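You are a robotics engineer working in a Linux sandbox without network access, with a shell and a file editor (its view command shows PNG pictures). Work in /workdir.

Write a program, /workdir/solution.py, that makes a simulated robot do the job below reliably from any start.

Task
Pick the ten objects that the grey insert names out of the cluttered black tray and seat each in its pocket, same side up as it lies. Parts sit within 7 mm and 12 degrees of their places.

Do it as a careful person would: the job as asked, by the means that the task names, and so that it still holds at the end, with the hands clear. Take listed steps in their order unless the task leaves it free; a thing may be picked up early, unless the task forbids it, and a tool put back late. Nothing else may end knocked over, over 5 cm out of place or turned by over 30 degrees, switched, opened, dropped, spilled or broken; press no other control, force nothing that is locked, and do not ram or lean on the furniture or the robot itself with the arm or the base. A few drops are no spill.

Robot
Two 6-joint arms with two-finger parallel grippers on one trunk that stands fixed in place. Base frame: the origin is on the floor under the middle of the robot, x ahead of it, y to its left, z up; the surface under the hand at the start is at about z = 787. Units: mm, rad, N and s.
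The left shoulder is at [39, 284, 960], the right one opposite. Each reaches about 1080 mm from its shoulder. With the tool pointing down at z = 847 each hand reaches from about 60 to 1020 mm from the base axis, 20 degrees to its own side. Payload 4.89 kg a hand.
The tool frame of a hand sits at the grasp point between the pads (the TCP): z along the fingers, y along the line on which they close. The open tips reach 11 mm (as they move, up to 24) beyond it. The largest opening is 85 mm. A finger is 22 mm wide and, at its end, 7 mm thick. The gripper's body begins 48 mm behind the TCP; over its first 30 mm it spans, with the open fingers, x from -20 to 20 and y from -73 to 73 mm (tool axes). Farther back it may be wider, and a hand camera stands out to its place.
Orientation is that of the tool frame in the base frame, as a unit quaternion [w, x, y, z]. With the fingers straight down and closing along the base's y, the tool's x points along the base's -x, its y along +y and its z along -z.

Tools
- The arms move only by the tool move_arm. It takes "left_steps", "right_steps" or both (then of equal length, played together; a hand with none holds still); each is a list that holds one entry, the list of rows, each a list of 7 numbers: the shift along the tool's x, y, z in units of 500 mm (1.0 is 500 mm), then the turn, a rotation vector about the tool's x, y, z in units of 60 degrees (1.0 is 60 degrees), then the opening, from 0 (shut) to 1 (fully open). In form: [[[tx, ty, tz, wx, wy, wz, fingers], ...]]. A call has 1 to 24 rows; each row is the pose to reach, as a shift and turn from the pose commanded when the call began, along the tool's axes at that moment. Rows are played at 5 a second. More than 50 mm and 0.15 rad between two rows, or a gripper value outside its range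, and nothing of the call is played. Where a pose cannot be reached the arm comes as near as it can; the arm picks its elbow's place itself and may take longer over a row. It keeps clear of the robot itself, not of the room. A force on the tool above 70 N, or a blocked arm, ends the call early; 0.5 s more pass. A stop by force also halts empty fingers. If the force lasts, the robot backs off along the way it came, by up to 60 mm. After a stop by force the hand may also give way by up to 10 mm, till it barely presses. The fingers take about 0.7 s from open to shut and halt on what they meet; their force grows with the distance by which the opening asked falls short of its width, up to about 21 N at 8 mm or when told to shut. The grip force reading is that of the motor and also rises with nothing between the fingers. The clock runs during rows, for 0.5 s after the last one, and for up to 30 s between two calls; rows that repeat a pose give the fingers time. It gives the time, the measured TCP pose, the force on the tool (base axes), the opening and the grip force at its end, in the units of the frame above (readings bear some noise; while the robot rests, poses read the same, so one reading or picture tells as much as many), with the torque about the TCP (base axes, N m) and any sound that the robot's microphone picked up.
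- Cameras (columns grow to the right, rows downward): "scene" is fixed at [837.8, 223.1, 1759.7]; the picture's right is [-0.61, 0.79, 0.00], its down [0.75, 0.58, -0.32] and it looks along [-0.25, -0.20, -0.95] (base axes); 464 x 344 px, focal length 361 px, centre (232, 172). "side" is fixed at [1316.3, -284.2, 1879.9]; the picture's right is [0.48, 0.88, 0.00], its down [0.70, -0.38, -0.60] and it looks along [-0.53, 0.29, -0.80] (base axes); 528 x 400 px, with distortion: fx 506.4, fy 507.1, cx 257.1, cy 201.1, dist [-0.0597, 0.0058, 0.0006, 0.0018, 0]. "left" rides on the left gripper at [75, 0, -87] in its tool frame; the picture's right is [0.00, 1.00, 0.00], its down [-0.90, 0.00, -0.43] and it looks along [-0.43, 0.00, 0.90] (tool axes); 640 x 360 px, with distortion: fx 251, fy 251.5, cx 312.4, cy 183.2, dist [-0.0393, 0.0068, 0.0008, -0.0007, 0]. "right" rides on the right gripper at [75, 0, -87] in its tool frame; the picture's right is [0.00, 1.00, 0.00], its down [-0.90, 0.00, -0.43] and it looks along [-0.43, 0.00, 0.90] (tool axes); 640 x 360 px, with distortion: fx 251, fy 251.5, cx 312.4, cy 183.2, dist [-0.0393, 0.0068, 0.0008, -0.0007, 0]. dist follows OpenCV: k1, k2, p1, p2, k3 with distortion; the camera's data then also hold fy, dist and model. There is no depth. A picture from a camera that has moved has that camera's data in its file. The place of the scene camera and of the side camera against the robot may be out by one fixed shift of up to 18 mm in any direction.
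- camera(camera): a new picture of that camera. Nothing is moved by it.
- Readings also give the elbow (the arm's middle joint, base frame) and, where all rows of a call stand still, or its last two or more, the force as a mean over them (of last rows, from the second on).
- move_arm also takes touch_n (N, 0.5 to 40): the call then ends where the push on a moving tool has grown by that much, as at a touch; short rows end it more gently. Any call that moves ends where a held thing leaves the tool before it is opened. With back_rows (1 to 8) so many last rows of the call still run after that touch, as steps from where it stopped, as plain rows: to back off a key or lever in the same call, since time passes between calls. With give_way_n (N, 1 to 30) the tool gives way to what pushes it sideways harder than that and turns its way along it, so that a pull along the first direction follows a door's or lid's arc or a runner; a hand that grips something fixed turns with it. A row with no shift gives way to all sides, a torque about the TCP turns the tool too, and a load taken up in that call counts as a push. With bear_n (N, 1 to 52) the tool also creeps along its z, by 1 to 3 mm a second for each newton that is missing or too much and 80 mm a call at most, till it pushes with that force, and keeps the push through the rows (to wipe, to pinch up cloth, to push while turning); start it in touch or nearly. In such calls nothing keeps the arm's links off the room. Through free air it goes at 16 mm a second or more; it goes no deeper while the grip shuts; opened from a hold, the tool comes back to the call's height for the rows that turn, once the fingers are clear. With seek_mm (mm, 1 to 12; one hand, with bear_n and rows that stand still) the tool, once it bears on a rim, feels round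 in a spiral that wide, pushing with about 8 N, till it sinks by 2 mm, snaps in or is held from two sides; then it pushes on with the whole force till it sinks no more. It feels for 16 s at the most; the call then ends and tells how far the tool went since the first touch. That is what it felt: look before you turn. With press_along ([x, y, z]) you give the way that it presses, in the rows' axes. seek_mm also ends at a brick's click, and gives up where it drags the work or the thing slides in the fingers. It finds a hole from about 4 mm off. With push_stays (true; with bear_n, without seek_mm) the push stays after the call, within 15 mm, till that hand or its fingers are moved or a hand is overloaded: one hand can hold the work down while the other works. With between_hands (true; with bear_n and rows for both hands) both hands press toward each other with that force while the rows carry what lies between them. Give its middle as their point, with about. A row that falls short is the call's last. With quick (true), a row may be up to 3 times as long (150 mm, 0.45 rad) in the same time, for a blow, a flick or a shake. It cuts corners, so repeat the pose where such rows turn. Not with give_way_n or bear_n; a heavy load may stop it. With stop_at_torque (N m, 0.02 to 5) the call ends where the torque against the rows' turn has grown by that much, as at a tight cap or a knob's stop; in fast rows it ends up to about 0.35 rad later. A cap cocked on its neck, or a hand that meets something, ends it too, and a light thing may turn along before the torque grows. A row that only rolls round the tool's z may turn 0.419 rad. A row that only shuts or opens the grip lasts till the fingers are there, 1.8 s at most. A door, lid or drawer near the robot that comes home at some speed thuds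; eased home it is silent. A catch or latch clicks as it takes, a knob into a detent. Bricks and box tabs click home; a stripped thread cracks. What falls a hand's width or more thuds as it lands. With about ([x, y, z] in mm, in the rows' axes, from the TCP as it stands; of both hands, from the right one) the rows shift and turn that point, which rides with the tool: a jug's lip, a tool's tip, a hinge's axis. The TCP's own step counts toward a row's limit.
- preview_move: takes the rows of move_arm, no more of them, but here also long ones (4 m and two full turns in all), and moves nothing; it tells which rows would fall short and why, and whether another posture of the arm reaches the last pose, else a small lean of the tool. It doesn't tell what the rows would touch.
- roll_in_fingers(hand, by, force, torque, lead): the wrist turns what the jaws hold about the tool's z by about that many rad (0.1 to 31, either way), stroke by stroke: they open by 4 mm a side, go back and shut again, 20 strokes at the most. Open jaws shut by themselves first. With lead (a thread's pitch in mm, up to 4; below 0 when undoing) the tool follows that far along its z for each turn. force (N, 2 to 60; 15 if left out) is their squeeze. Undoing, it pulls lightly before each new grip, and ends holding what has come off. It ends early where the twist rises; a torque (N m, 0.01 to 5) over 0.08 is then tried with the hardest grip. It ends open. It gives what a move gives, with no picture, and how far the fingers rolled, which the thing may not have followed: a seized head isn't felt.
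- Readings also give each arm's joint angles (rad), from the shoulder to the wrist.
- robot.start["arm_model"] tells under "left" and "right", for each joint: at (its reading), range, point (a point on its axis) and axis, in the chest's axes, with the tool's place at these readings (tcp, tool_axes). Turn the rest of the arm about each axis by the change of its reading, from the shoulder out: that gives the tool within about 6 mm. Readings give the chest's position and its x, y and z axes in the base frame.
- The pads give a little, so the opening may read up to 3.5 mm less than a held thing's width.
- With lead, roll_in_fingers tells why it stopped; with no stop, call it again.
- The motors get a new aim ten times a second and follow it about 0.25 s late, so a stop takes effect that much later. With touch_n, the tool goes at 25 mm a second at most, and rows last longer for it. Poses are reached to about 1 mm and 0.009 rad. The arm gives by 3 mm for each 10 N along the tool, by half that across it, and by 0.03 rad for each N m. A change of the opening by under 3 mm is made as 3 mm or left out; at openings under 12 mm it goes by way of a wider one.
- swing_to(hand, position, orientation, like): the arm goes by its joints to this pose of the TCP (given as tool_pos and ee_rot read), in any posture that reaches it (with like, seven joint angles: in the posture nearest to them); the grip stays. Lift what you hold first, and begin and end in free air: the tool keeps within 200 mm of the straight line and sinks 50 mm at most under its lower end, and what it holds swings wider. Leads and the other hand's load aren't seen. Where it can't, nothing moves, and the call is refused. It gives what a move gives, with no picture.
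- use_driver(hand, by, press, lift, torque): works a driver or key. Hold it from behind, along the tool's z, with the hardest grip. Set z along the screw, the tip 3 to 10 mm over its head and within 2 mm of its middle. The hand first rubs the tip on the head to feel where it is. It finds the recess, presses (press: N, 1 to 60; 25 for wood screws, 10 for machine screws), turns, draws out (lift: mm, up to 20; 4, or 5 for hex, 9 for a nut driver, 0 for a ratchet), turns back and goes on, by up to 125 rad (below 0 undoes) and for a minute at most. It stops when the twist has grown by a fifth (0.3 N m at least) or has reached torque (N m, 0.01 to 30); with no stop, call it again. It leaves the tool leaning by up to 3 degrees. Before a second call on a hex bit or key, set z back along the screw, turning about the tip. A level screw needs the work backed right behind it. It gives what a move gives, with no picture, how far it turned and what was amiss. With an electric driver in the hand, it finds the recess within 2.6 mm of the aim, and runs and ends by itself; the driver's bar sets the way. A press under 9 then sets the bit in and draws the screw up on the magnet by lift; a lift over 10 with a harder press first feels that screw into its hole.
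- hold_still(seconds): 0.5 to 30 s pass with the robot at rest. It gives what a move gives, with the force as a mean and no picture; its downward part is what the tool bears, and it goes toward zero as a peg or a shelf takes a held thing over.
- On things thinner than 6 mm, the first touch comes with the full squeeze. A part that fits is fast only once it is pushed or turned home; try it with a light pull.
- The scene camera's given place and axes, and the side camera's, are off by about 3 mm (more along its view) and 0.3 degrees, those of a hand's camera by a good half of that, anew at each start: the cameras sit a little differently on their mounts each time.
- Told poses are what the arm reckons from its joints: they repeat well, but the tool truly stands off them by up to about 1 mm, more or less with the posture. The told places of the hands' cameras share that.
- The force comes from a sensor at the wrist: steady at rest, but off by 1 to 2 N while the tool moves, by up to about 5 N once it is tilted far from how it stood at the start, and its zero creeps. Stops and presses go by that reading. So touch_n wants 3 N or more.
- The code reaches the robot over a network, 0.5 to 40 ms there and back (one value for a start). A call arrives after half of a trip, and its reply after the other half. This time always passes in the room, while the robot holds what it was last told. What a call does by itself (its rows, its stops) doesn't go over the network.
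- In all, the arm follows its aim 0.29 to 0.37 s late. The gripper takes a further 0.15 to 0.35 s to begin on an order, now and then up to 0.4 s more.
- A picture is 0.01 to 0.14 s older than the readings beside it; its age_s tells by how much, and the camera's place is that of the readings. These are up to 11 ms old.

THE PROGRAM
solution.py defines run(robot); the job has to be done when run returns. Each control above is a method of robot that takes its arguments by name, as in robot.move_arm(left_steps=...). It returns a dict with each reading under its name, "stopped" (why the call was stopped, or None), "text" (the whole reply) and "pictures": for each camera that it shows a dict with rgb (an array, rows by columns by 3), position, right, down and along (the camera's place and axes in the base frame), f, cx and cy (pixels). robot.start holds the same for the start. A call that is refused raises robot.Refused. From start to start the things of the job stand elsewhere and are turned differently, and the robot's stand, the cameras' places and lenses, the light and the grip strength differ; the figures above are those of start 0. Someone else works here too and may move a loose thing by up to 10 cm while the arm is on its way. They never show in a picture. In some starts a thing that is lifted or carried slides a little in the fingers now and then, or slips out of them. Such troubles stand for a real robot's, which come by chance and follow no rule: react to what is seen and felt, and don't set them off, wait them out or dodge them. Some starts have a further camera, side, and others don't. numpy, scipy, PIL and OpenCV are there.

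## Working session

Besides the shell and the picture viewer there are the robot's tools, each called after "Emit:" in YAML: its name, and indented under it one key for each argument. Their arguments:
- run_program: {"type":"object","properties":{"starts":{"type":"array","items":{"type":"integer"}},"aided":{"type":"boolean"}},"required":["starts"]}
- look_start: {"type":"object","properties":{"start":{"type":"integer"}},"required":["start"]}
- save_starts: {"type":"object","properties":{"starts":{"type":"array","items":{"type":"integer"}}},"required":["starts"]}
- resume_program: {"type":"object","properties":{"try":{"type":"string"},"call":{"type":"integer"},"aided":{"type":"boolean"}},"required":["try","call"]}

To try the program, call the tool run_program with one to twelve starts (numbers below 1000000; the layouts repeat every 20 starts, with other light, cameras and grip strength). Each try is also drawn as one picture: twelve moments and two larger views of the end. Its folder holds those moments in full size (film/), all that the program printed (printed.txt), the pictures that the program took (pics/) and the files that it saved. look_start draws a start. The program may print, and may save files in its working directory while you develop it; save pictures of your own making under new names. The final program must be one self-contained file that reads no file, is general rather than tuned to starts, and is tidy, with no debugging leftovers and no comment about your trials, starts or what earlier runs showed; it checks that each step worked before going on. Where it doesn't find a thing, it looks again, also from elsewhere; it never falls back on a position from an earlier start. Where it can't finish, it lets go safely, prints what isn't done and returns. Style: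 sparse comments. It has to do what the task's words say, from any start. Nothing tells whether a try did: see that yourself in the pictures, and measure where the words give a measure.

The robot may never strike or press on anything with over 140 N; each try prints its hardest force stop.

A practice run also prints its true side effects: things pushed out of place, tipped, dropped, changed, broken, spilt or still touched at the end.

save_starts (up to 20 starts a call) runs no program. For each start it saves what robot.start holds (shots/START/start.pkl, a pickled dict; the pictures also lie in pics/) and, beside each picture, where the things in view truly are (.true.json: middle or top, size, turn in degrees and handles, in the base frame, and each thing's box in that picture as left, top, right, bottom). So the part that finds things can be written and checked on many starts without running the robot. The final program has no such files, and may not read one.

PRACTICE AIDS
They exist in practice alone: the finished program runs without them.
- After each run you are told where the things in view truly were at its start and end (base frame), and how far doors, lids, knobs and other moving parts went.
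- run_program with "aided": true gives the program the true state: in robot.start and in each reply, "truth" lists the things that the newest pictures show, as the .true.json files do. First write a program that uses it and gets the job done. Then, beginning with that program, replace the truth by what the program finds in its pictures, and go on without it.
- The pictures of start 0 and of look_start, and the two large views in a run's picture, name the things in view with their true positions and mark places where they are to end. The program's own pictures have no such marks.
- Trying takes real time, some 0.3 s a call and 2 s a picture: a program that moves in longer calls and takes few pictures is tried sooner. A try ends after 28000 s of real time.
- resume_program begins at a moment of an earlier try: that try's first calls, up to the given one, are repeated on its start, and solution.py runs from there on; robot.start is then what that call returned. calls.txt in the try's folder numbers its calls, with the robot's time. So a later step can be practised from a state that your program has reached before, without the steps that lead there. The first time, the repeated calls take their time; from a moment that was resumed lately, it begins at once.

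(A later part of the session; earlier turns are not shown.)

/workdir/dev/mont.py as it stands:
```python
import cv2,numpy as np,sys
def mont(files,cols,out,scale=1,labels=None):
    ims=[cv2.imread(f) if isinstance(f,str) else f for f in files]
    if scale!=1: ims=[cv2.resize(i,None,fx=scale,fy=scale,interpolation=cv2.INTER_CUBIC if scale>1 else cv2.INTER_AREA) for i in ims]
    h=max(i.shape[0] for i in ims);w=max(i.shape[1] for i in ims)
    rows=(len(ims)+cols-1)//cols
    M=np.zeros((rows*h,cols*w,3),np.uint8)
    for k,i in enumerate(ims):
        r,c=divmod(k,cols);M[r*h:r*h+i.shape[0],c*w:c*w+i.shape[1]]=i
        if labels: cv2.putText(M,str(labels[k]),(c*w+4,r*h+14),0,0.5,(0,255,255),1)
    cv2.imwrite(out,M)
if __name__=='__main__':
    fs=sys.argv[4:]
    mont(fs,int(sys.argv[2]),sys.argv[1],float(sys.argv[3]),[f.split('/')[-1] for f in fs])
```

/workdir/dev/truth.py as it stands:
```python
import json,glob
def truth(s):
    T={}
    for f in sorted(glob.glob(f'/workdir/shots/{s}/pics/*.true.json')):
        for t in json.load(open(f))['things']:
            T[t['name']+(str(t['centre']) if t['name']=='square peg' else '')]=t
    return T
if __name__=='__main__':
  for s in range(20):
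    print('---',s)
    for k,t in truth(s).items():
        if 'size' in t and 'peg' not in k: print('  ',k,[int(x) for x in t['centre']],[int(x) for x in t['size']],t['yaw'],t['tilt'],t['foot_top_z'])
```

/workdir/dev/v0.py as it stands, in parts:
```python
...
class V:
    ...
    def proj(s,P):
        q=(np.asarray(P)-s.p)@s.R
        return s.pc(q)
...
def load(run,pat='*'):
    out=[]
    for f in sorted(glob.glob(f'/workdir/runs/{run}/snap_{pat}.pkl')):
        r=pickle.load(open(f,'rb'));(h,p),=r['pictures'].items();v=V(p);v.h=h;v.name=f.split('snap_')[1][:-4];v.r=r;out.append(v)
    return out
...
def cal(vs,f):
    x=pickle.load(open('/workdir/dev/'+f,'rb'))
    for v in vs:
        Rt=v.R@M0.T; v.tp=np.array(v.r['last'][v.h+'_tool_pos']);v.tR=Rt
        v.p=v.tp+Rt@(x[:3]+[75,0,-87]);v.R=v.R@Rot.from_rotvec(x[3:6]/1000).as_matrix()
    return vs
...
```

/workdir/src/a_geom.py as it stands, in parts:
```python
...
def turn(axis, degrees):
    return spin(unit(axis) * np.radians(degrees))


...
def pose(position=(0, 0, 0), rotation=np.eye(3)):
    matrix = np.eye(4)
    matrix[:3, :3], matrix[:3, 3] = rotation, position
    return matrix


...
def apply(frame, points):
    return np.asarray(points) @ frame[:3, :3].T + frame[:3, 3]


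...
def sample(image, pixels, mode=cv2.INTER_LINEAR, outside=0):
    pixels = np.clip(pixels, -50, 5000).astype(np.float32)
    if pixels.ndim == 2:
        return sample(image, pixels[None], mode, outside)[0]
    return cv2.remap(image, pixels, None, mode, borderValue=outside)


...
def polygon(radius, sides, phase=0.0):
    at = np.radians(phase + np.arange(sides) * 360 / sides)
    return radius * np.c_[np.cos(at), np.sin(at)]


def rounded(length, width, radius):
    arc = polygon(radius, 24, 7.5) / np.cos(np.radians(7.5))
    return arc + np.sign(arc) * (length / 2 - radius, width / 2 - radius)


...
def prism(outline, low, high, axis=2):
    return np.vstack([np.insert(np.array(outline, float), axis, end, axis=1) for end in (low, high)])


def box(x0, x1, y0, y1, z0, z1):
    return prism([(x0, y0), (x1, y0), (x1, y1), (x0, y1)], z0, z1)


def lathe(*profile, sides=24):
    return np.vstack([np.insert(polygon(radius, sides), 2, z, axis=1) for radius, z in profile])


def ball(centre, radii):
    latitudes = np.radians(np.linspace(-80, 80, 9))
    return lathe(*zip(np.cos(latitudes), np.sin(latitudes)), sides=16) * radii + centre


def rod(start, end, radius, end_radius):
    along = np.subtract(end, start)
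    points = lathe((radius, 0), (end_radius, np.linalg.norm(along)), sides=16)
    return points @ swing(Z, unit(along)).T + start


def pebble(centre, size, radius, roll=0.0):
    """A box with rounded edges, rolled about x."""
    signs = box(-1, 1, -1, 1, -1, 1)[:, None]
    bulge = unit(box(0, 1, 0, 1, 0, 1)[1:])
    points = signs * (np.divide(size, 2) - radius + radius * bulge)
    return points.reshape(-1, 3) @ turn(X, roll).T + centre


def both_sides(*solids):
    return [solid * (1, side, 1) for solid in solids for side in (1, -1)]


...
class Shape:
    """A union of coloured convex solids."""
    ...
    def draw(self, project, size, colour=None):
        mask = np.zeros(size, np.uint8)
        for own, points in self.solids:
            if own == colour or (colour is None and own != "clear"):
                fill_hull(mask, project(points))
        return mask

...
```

View /workdir/view/a.png

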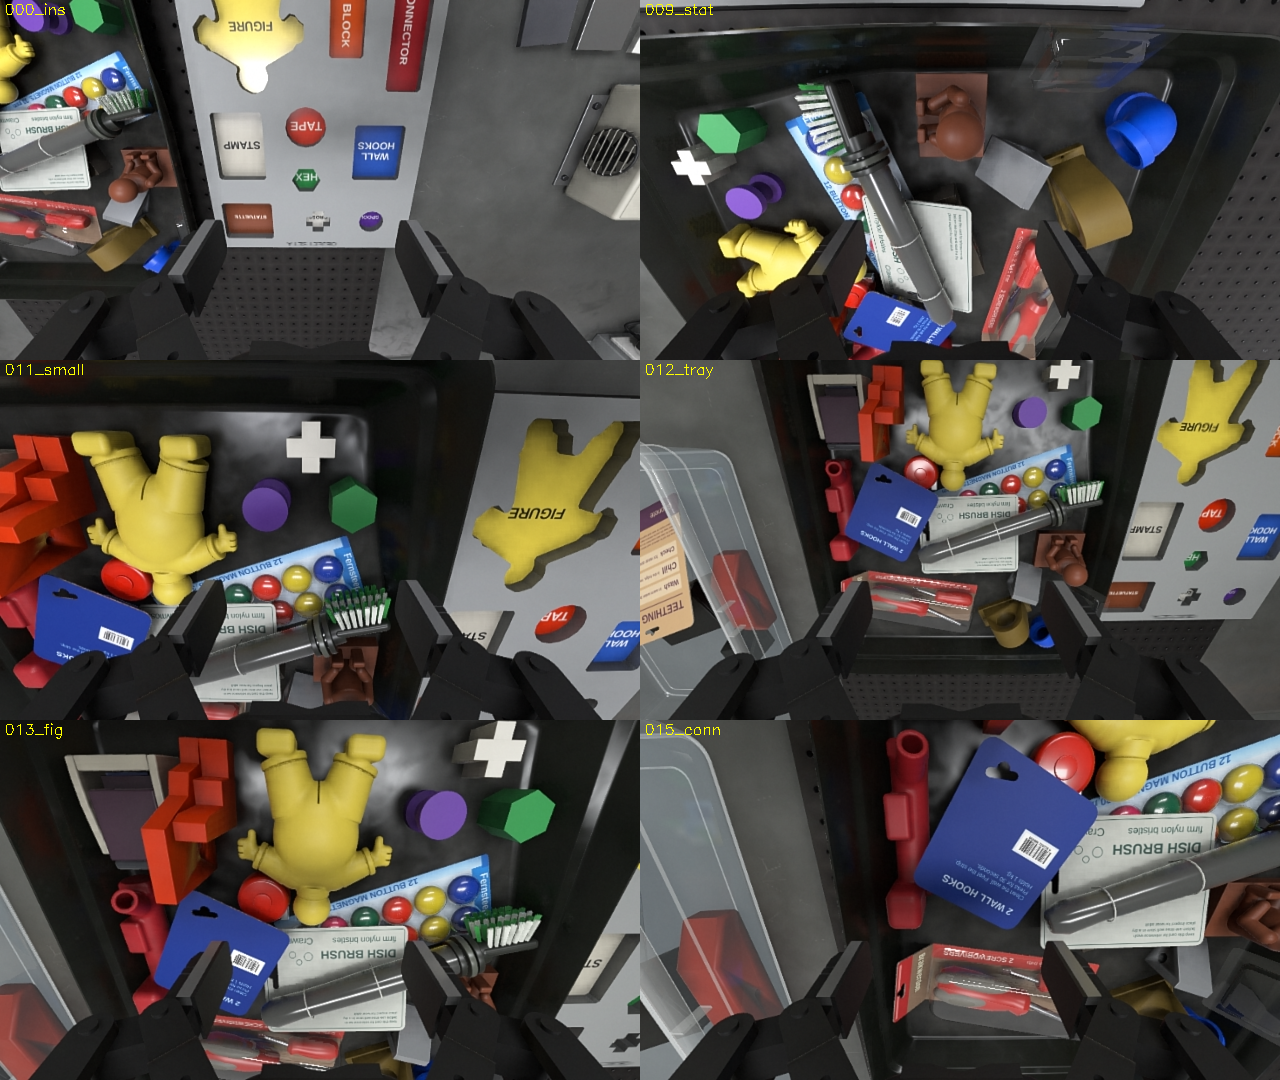

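View /workdir/view/b.png

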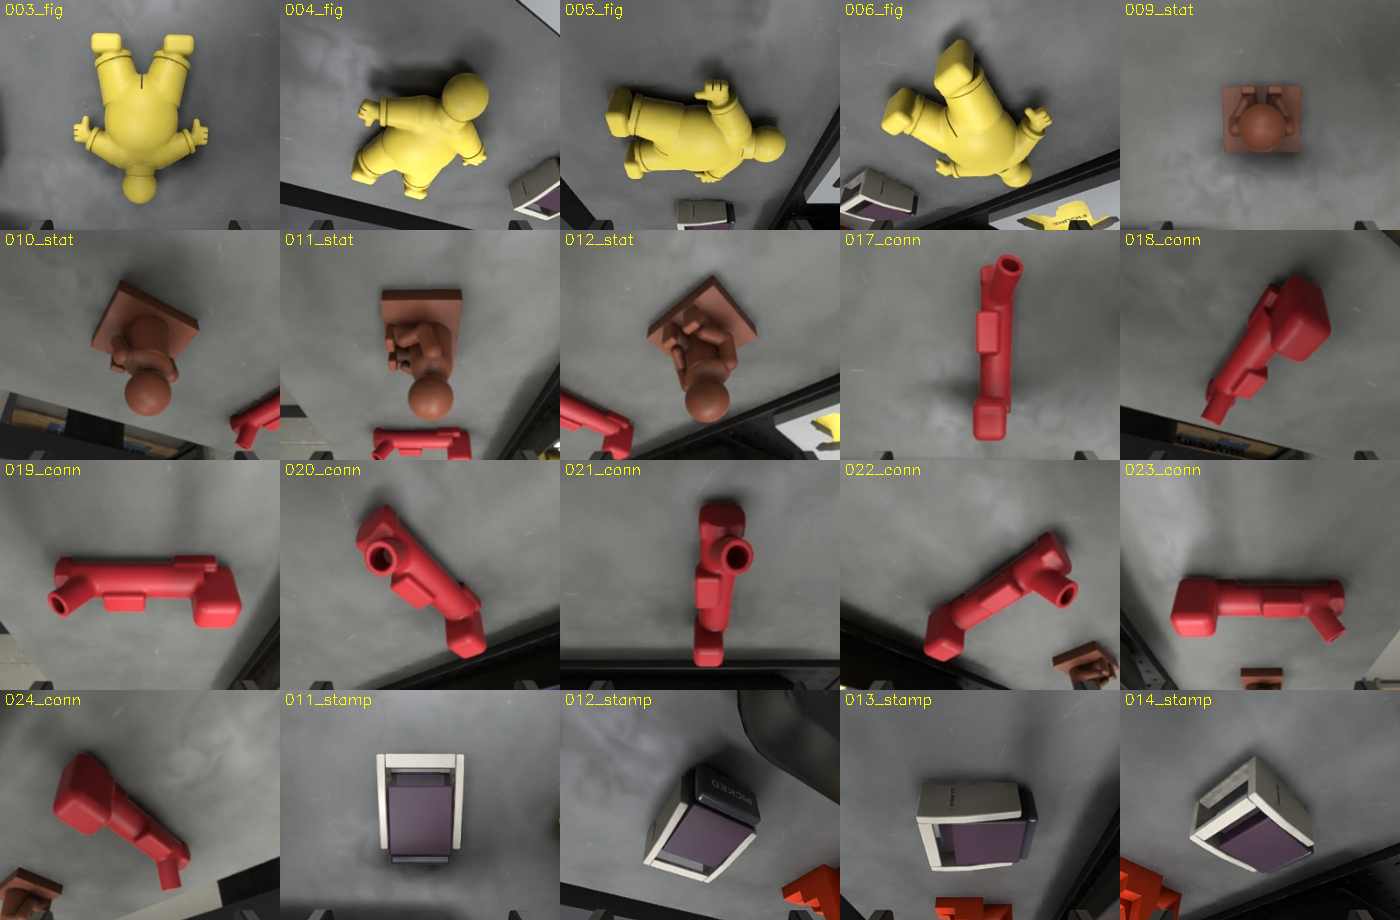

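```bash
cd /workdir/dev; cat > fitm.py <<'EOF'
import sys; sys.path.insert(0,'../src')
from a_geom import *
from v0 import load,cal,mont
from scipy.optimize import least_squares
def tr(v,name):
    for t in v.r['truth']:
        if t['name']==name: return t
def chroma(v):
    f=v.rgb.astype(np.float32); return (f.max(2)-f.min(2))/(f.max(2)+12)
def masks(vs,F,thr,mid):
    for v in vs:
        k=3
        c=cv2.resize(chroma(v),None,fx=k,fy=k,interpolation=cv2.INTER_CUBIC)
        f=cv2.resize(v.rgb.astype(np.float32),None,fx=k,fy=k,interpolation=cv2.INTER_CUBIC); a=f.max(2)-f.min(2)
        mx=cv2.dilate(a,np.ones((11,11)))
        m=((c>thr)&(a>0.5*mx)).astype(np.uint8)
        m|=cv2.erode((c>thr).astype(np.uint8),np.ones((9,9)))
        n,l=cv2.connectedComponents(m); u=((v.proj(apply(F,mid))+.5)*k-.5).astype(int)
        m=ndimage.binary_fill_holes(l==l[u[1],u[0]]).astype(np.uint8)
        cs,_=cv2.findContours(m,0,1); c=max(cs,key=len)[:,0][::5]
        v.cont=(c+.5)/k-.5; v.cont=v.cont[(v.cont[:,1]<200)|(abs(v.cont[:,0]-312)<70)]
        v.out=(cv2.distanceTransform(1-m,2,5)/k).astype(np.float32); v.k=k
def sd(P,h):
    e=np.roll(h,-1,0)-h; L=(e*e).sum(1)+1e-9
    d=P[:,None]-h[None]; t=np.clip((d*e).sum(2)/L,0,1); r=np.linalg.norm(d-t[...,None]*e,axis=2).min(1)
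    cr=d[...,0]*e[:,1]-d[...,1]*e[:,0]
    ins=(cr<=0).all(1)|(cr>=0).all(1)
    return np.where(ins,-r,r)
def fit(vs,F,build,x0,w=0.15,it=12,out='a'):
    x0=np.array(x0,float)
    cache={}
    def res(x):
        S=build(x); R=[]
        for i,v in enumerate(vs):
            D=[]
            for s in S:
                key=(i,s.tobytes())
                if key not in cache:
                    if len(cache)>3000: cache.clear()
                    u=v.proj(apply(F,s)); h=u[cv2.convexHull(u.astype(np.float32),returnPoints=False)[:,0]]
                    o=ndimage.map_coordinates(v.out,((u+.5)*v.k-.5)[:,::-1].T,order=1)*np.sqrt(30/len(u))*((u[:,1]<200)|(abs(u[:,0]-312)<70))
                    cache[key]=sd(v.cont,h),o
                d,o=cache[key]; D.append(d); R.append(o)
            R.append(np.min(D,0))
        return np.concatenate(R+[w*(x-x0)*3])
    r=least_squares(res,x0,loss='soft_l1',max_nfev=it,diff_step=None,jac=lambda x:np.array([(res(x+.15*e)-res(x-.15*e))/.3 for e in np.eye(len(x))]).T)
    x=r.x; print(np.round(x*2)/2,np.sqrt(np.mean(r.fun**2)))
    show(vs,F,build(x),out)
    return x
def show(vs,F,S,out):
    ims=[]
    for v in vs:
        k=2;im=cv2.resize(v.rgb[:,:,::-1],None,fx=k,fy=k,interpolation=cv2.INTER_CUBIC)
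        for s in S:
            u=((v.proj(apply(F,s))+.5)*k-.5)*16; cv2.polylines(im,[cv2.convexHull(u.astype(np.int32))],True,(255,255,0),1,cv2.LINE_AA,4)
        c=v.proj(apply(F,np.vstack(S).mean(0))).astype(int); c[1]=max(c[1],100)
        ims.append(im[(c[1]-100)*k:(c[1]+100)*k,(c[0]-100)*k:(c[0]+100)*k])
    mont(ims,4,f'../view/{out}.png')
np.set_printoptions(suppress=True,linewidth=200)
EOF
cat > f1.py <<'EOF'
from fitm import *
vs=cal(load('005_start3','*fig'),'cal_c.pkl'); t=tr(vs[0],'toy figure'); print(t)
F=pose([*t['centre'][:2],787],turn(Z,t['yaw']+90))
masks(vs,F,0.25,[0,0,30])
def build(x):
    S=[ball((x[0],0,21),(x[1],31.5,21)), ball((x[2],0,x[3]),x[4:7]), ball((x[7],0,x[8]),(x[9],x[10],x[10])), rod((34,0,x[8]),(50,0,x[8]),x[11],x[11])]
    S+=both_sides(rod(x[12:15],x[15:18],x[18],x[19]), pebble(x[20:23],x[23:26],4), rod(x[26:29],x[29:32],x[32],x[33]), pebble(x[34:37],x[37:40],3),rod(x[40:43],x[43:46],2.8,2.8))
    return [s@turn(Z,x[48]).T+(x[46],x[47],0) for s in S]
x0=[0,38, 24,20,14,28,15, 56,20,15.5,15.5,12.5, -14,15,19,-55,24,19,16,15, -64,29.5,24.5,14.5,25,33, 28,20,20,12,44,22,11,11, 8,53,22,16,13,10, 4,48,24,-6,48,24, 0,0,0]
x=fit(vs,F,build,x0); P=np.vstack(build(x)); print(P.min(0),P.max(0))
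EOF
cat > f2.py <<'EOF'
from fitm import *
vs=cal(load('007_start1','*conn'),'cal1_c.pkl'); t=tr(vs[0],'pipe connector'); print(t)
F=pose([*t['centre'][:2],787],turn(Z,t['yaw']+90))
masks(vs,F,0.3,[0,0,25])
def build(x):
    S=[rod((x[0],x[1],x[2]),(45,x[3],x[4]),x[5],x[5]), rod(x[6:9],x[9:12],x[12],x[12]), pebble(x[13:16],x[16:19],3,x[19]), pebble(x[20:23],x[23:26],6,x[26]), pebble(x[27:30],x[30:33],2,x[33]), pebble(x[34:37],x[37:40],4,x[40])]
    return S
x0=[-60,5,15,5,15,12.5, -45,5,18,-60,10,43,9, -16,-3,28,30,18,20,0, 51,-3,27,33,28,40,0, 35,10,6,30,14,12,0, -55,3,14,12,28,28,0]
x=fit(vs,F,build,x0,out='b',w=.08); P=np.vstack(build(x)); print(P.min(0),P.max(0))
EOF
(time python f1.py) > f1.txt 2>&1 & (time python f2.py) > f2.txt 2>&1; wait; cat f1.txt f2.txt
```

```text
{'name': 'toy figure', 'centre': [371.0, 109.0, 808.0], 'size': [119.0, 143.0, 42.0], 'yaw': -91.0, 'tilt': 0, 'foot_top_z': [787.0, 829.0]}
[ -1.5  42.5  27.   19.5  14.   32.   14.5  54.5  21.5  16.5  16.   13.   -2.5  10.   17.5 -57.5  25.5  16.   20.   15.5 -64.5  29.   18.   14.5  23.5  33.   24.5  15.5  19.5  11.   45.   20.5  13.5
  10.    7.   53.   20.5  15.5  13.    8.5   6.5  49.   24.   -6.   49.   20.5   0.5   0.   -0. ] 0.30653357719841695
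[-71.39105438 -59.49668708  -2.00617116] [71.51134289 59.46730557 41.68096281]

real	0m21.306s
user	0m21.985s
sys	0m0.312s
{'name': 'pipe connector', 'centre': [501.0, -53.0, 812.0], 'size': [36.0, 136.0, 49.0], 'yaw': -90.0, 'tilt': 0, 'foot_top_z': [787.0, 837.0]}
[-60.    1.5  12.5  -0.5  12.   13.5 -43.    2.5  19.  -59.    9.   44.5   9.5 -15.5  -6.5  23.5  31.5  17.   16.5   1.5  52.5  -5.   24.5  31.5  26.   46.    0.   37.5   8.    6.   31.   14.   12.
  -2.  -59.5   1.5  12.   13.   27.   24.    1. ] 0.4186838971782065
[-66.96186187 -17.85230972  -1.35570296] [68.07080869 17.83187268 49.77357425]

real	0m10.406s
user	0m10.241s
sys	0m0.290s
```

View /workdir/view/a.png

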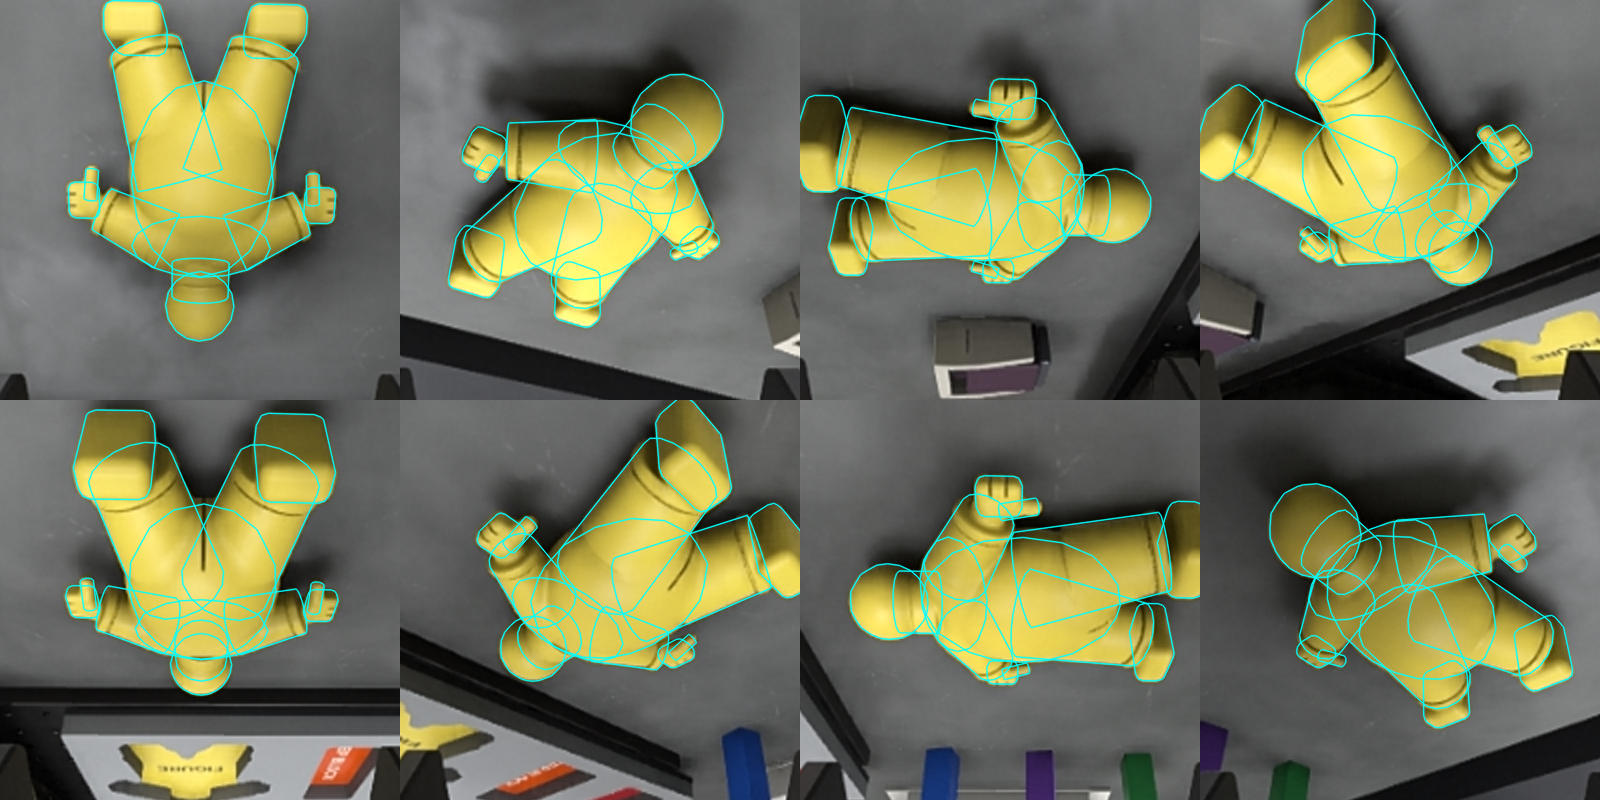

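View /workdir/view/b.png

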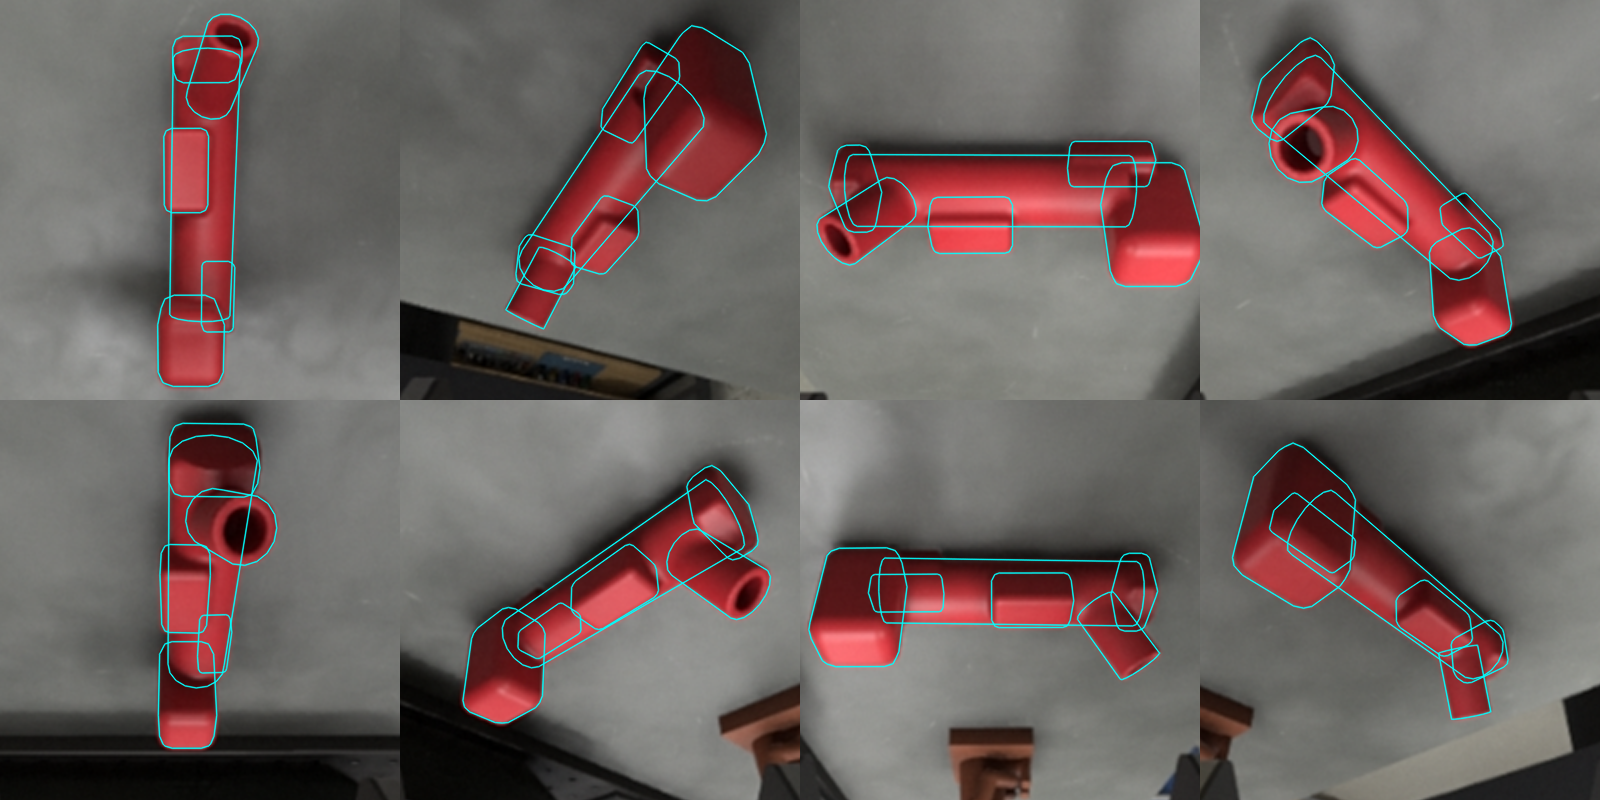

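```bash
cd /workdir/dev; cat > f3.py <<'EOF'
from fitm import *
vs=cal(load('007_start1','*stat'),'cal1_c.pkl'); t=tr(vs[0],'printed statuette'); print(t)
F=pose([*t['centre'][:2],787],turn(Z,t['yaw']+90))
masks(vs,F,0.22,[0,0,25])
def build(x):
    S=[box(-28.5,28.5,-34.5,34.5,0,x[0]), lathe((x[1],8),(x[2],x[3]))+(x[4],0,0), ball((x[5],0,x[6]),x[7:10]), ball((x[10],0,x[11]),(x[12],)*3)]
    S+=both_sides(rod(x[13:16],x[16:19],x[19],x[19]), rod(x[16:19],x[20:23],x[23],x[23]), rod(x[24:27],x[27:30],x[30],x[30]))
    return [s@turn(Z,x[33]).T+(x[31],x[32],0) for s in S]
x0=[8, 17,15,55,8, 8,54,11,21,7, 6,73,14, 8,19,54,2,21,36,5, -12,10,42,4.5, 2,12,14,-20,10,18,6, 0,0,0]
x=fit(vs,F,build,x0,w=.08); P=np.vstack(build(x)); print(P.min(0),P.max(0))
EOF
cat > f4.py <<'EOF'
from fitm import *
vs=cal(load('005_start3','*step'),'cal_c.pkl'); t=tr(vs[0],'printed step block'); print(t)
F=pose([*t['centre'][:2],787],turn(Z,t['yaw']+90))
masks(vs,F,0.45,[20,-9,25])
def build(x):
    y=x[0]
    S=[box(-49,49,-16.5,y,0,x[1]), prism([(x[2],x[1]),(x[3],x[4]),(x[5],x[6]),(49,x[6]),(49,x[1])],-16.5,y,1), prism([(x[5],x[6]),(x[7],75),(49,75),(49,x[6])],-16.5,y,1),
       box(-49,x[8],y,16.5,0,x[9]), box(x[10],x[8],y,16.5,0,x[11]), prism([(x[12],0),(x[13],x[14]),(x[15],x[16]),(x[8],x[16]),(x[8],0)],y,16.5,1)]
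    return [s@turn(Z,x[19]).T+(x[17],x[18],0) for s in S]
x0=[-3,17,-33,-27,35,-13,40,2.5, 11,16,-24,32,-7,-5,56,0,67, 0,0,0]
x=fit(vs,F,build,x0,w=.15,out='b'); P=np.vstack(build(x)); print(P.min(0),P.max(0))
EOF
(time python f3.py) > f1.txt 2>&1 & (time python f4.py) > f2.txt 2>&1; wait; cat f1.txt f2.txt
```

```text
{'name': 'printed statuette', 'centre': [502.0, 129.0, 831.0], 'size': [69.0, 57.0, 87.0], 'yaw': -90.0, 'tilt': 0, 'foot_top_z': [787.0, 874.0]}
[ 14.   20.5  13.5  51.5   6.5   6.5  49.5  14.   19.5   6.5   5.5  72.5  15.5   7.5  19.   52.    2.5  21.   36.    5.5 -18.5  11.5  29.    5.    2.   12.   14.  -20.   10.   18.    6.    0.5  -0.5
   0.5] 0.6377159460059275
[-28.19606488 -35.1607936    0.        ] [29.38177418 34.31577793 87.4611191 ]

real	0m11.185s
user	0m11.447s
sys	0m0.264s
{'name': 'printed step block', 'centre': [370.0, -220.0, 825.0], 'size': [33.0, 98.0, 75.0], 'yaw': -90.0, 'tilt': 0, 'foot_top_z': [787.0, 862.0]}
[ -3.5  16.5 -34.  -27.   35.5 -13.   40.    3.   10.   16.5 -22.5  31.5  -7.5  -3.5  55.5   1.   67.   -0.    0.    0. ] 0.6828669393445351
[-49.18776434 -16.55856746   0.        ] [48.89189938 16.58455876 75.        ]

real	0m5.258s
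user	0m5.150s
sys	0m0.236s
```

View /workdir/view/a.png

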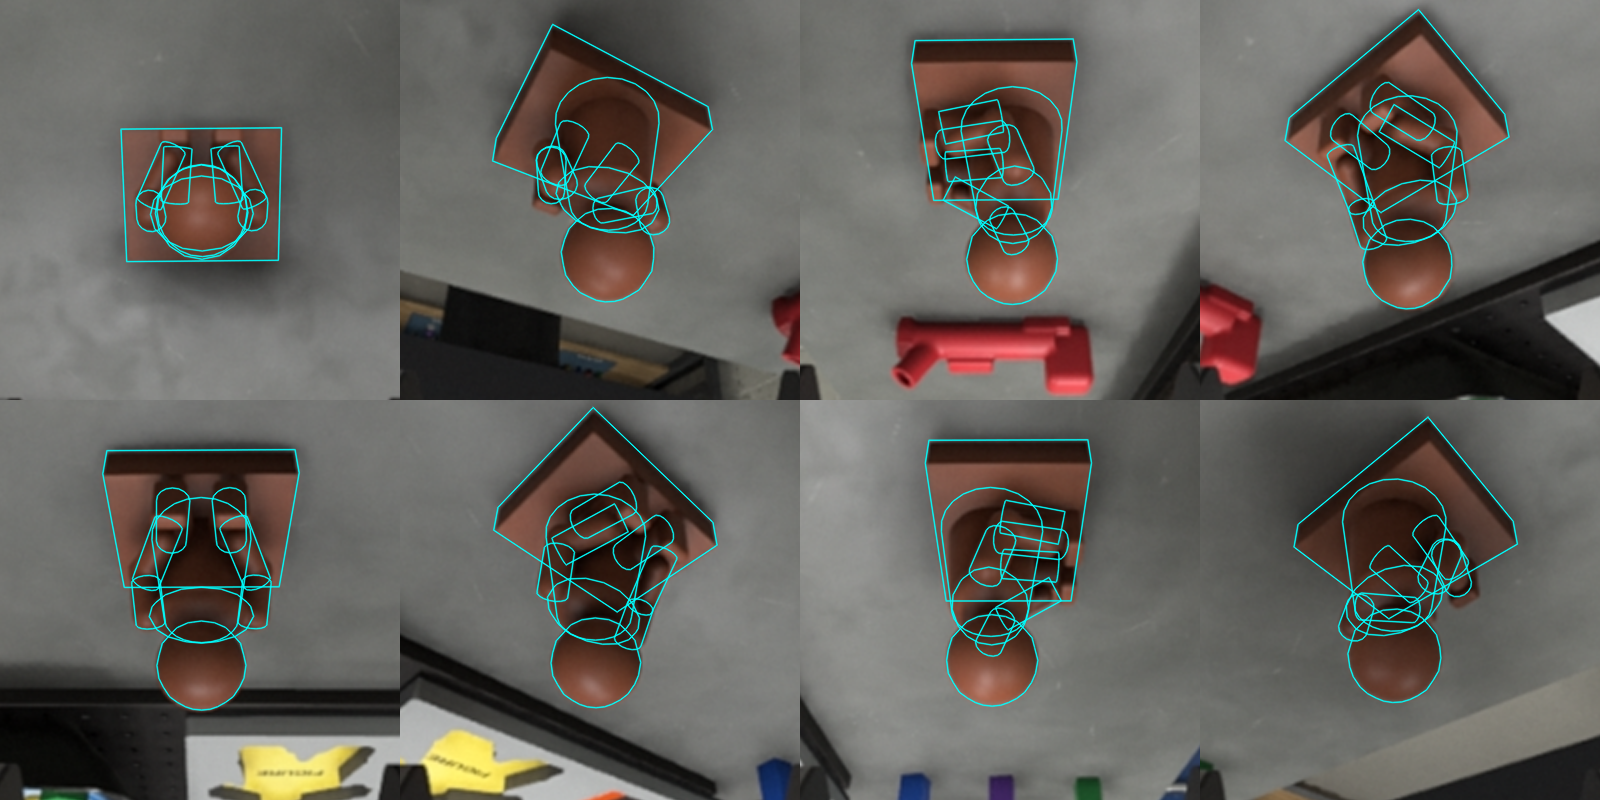

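View /workdir/view/b.png

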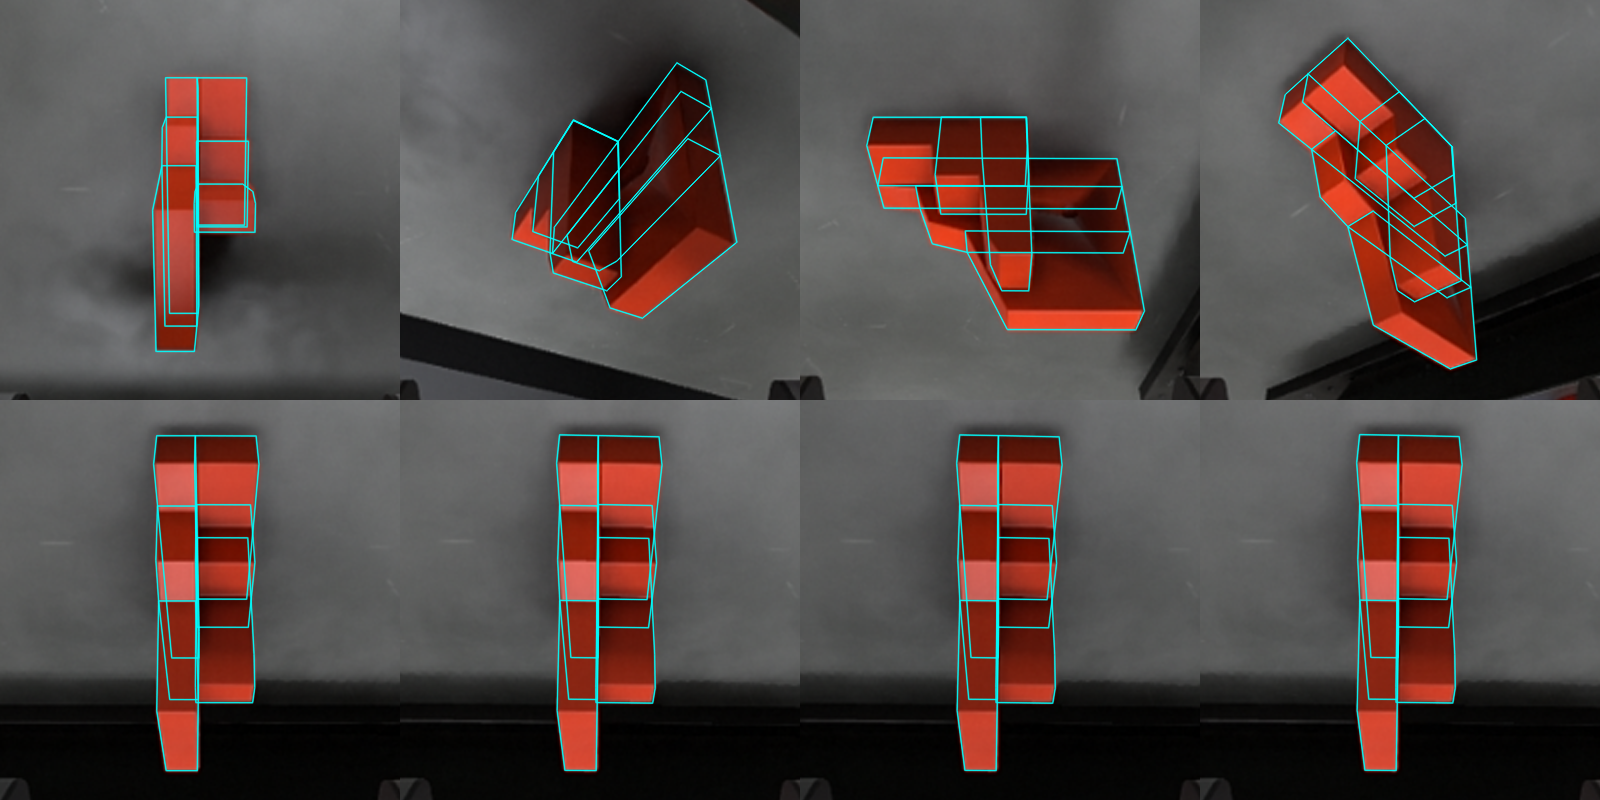

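```bash
cd /workdir; grep -h -E "^(W|GRIP)" runs/00[567]*/printed.txt; cat > src/b_models.py <<'EOF'


# ---------------------------------------------------------------- the kit

SHAPES = {
    "spool": Shape(purple=[lathe((16, 0), (16, 6)), lathe((9, 5), (9, 31)), lathe((16, 30), (16, 36))]),
    "cross": Shape(white=[box(-16, 16, -6, 6, 0, 30), box(-6, 6, -16, 16, 0, 30)]),
    "hex": Shape(green=[prism(polygon(18, 6, 30), 0, 34)]),
    "tape": Shape(red=[lathe((18.5, 0), (21.3, 1.4), (22.5, 4.5), (22.5, 19), (21.3, 22), (18.5, 23.5))]),
    "statuette": Shape(brown=[
        box(-28.5, 28.5, -34.5, 34.5, 0, 13.5), lathe((19.5, 13), (13.5, 52)) + 6.5 * X,
        ball((6.5, 0, 49.5), (14, 19.5, 6.5)), ball((5.5, 0, 72), (15.5, 15.5, 15.5)),
        *both_sides(rod((7.5, 19, 52), (2.5, 21, 34), 5.5, 5.5), rod((2.5, 21, 36), (-20, 11, 36), 5, 5),
                    pebble((-12, 11, 22), (30, 10, 20), 3))]),
    "step block": Shape(orange=[
        box(-49, 10, -16.5, 16.5, 0, 16.5), box(-23, 10, -4, 16.5, 0, 31.5),
        prism([(-7.5, 0), (-4, 55.5), (1, 67), (10, 67), (10, 0)], -4, 16.5, axis=1),
        prism([(-40, 0), (-27, 35.5), (-13, 40), (49, 40), (49, 0)], -16.5, -3, axis=1),
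        prism([(-31.3, 0), (3, 75), (49, 75), (49, 0)], -16.5, -3, axis=1)]),
    "figure": Shape(yellow=[
        ball((-1, 0, 21), (42.5, 31.5, 21)), ball((27.5, 0, 19.5), (14, 32, 14.5)),
        ball((55, 0, 21.5), (16.5, 16, 16)), rod((34, 0, 21.5), (50, 0, 21.5), 13, 13),
        *both_sides(rod((-2, 10.5, 19), (-57, 25.5, 16), 19, 15.5), pebble((-64, 29, 18), (14.5, 23.5, 33), 4),
                    rod((25, 15.5, 19.5), (11.5, 45, 20.5), 13.5, 10), pebble((7.5, 53, 20.5), (15.5, 13, 8.5), 3),
                    rod((7, 49, 24), (-5.5, 49, 20.5), 2.8, 2.8))]),
    "connector": Shape(crimson=[
        rod((-60, 1.5, 13), (45, -0.5, 12.5), 13.2, 13.2), rod((-43, 2.5, 19), (-59, 9, 44.5), 9.5, 9.5),
        pebble((-15.5, -6.5, 23.5), (31.5, 17, 16.5), 3), pebble((52.5, -5, 24.5), (31.5, 26, 46), 6),
        pebble((37.5, 8, 6), (31, 14, 12), 2), pebble((-59.5, 1.5, 12), (13, 27, 24), 4)]),
    "stamp": Shape(
        white=[*both_sides(box(-43.5, 22, 24.5, 30, 0, 36)), box(-43.5, -34.5, -30, 30, 30, 36),
               box(-43.5, -34.5, -30, 30, 0, 6)],
        plum=[box(-22, 26, -22.5, 22.5, 2, 35)], clear=[box(26, 33, -22.5, 22.5, 2, 35)]),
    "hook pack": Shape(blue=[prism(rounded(110, 92, 9), 34.7, 35.5)], clear=[box(-26, 45, -24, 35, 0, 34.7)]),
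}
EOF
cd dev; cat > c1.py <<'EOF'
exec(open('../src/a_geom.py').read()); exec(open('../src/b_models.py').read())
import pickle
from v0 import V
from truth import truth
N={'spool':'spool','cross':'cross block','hex':'hex prism','tape':'round tape measure','statuette':'printed statuette','step block':'printed step block','figure':'toy figure','connector':'pipe connector','stamp':'self-inking stamp','hook pack':'wall hook pack'}
def tpose(n,t):
    F=pose([*t['centre'][:2],t['foot_top_z'][0]],turn(Z,t['yaw']+(90 if n!='stamp' else -90)))
    if n=='stamp': F=F@pose([10,0,1])
    return F
if __name__=='__main__':
  D={}
  for s in range(20):
    st=pickle.load(open(f'../shots/{s}/start.pkl','rb')); T=truth(s); o=[]
    for c,p in st['pictures'].items():
        v=V(p); f=v.rgb.astype(float); mx=f.max(2); mn=f.min(2)
        g=(mx>60)&(mx<240)&((mx-mn)<0.25*mx); gain=np.median(f[g]/f[g].mean(1,keepdims=True),0); f=f/gain
        ip=np.array(T['kit insert']['centre'][:2]+[819])+[[-170,0,0],[-100,5,0],[-170,-138,0],[-50,-130,0],[-50,40,0]]
        u=v.proj(ip); o.append((c,gain.round(2).tolist(),int(np.median(sample(f,u).mean(1))),int(np.median(mx[g]))))
        if c not in('left','right'): continue
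        for n,S in SHAPES.items():
            if N[n] not in T: continue
            F=tpose(n,T[N[n]])
            for col in S.colours:
                m=S.draw(lambda P:v.proj(apply(F,P)),f.shape[:2],col); m[205:]=0
                m=cv2.erode(m,np.ones((3,3)))>0
                if m.sum()>40: D.setdefault((n,col),[]).append(cv2.cvtColor(f[m][None].astype(np.float32),cv2.COLOR_RGB2HSV)[0])
    print(s,T['kit insert']['centre'][:2],[x for x in o if x[0] in('left','right')])
  np.set_printoptions(suppress=True,linewidth=200)
  for k,L in D.items():
    for a in L: a[:,0]=(a[:,0]+40)%360-40
    A=np.vstack(L); M=np.array([np.median(a,0) for a in L])
    print(k,len(L),'H',np.percentile(A[:,0],[10,25,50,75,90]).round(0),M[:,0].min().round(),M[:,0].max().round(),'S',np.percentile(A[:,1],[10,25,50,75,90]).round(2),M[:,1].min().round(2),M[:,1].max().round(2),'V',np.percentile(A[:,2],[10,50,90]).round(),M[:,2].min().round(),M[:,2].max().round())
EOF
python c1.py; python -c "
from v0 import *
vs=load('007_start1','*fing')+load('004_start3','014_fing')+load('004_start3','017_fing')
mont([(255*(v.rgb[170:,:,::-1]/255.)**.6).astype(np.uint8) for v in vs],1,'../view/a.png',2)"
```

```text
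GRIP 13.7 37.0
W [0.4, 0.3, -2.0] [-0.05, 0.03, -0.02]
GRIP 60.1 36.1
W [0.6, -0.3, -1.8] [0.03, 0.07, -0.02]
GRIP 62.8 36.6
W [0.7, -0.1, -1.4] [-0.01, 0.08, -0.02]
GRIP 44.3 36.8
W [0.6, -0.3, -1.7] [0.04, 0.08, -0.02]
GRIP 17.9 41.9
W [0.3, -0.3, -0.4] [0.06, 0.07, -0.04]
WALL -292 [ 830.3 -291.5  822.8] [1.0, 1.9, 0.3]
WALL -302 [ 830.4 -301.7  841.5] [-0.6, 1.1, -0.1]
WALL -312 [ 829.  -310.8  856.4] [-0.3, 1.0, 0.4]
WALL -322 [ 829.8 -321.3  861.6] [-0.1, 0.4, 2.1]
0 [790.0, 320.0] [('right', [1.07, 1.01, 0.92], 169, 105), ('left', [1.05, 1.01, 0.95], 140, 92)]Traceback (most recent call last):
  File "/workdir/dev/c1.py", line 17, in <module>
    ip=np.array(T['kit insert']['centre'][:2]+[819])+[[-170,0,0],[-100,5,0],[-170,-138,0],[-50,-130,0],[-50,40,0]]
                ~^^^^^^^^^^^^^^
KeyError: 'kit insert'
```

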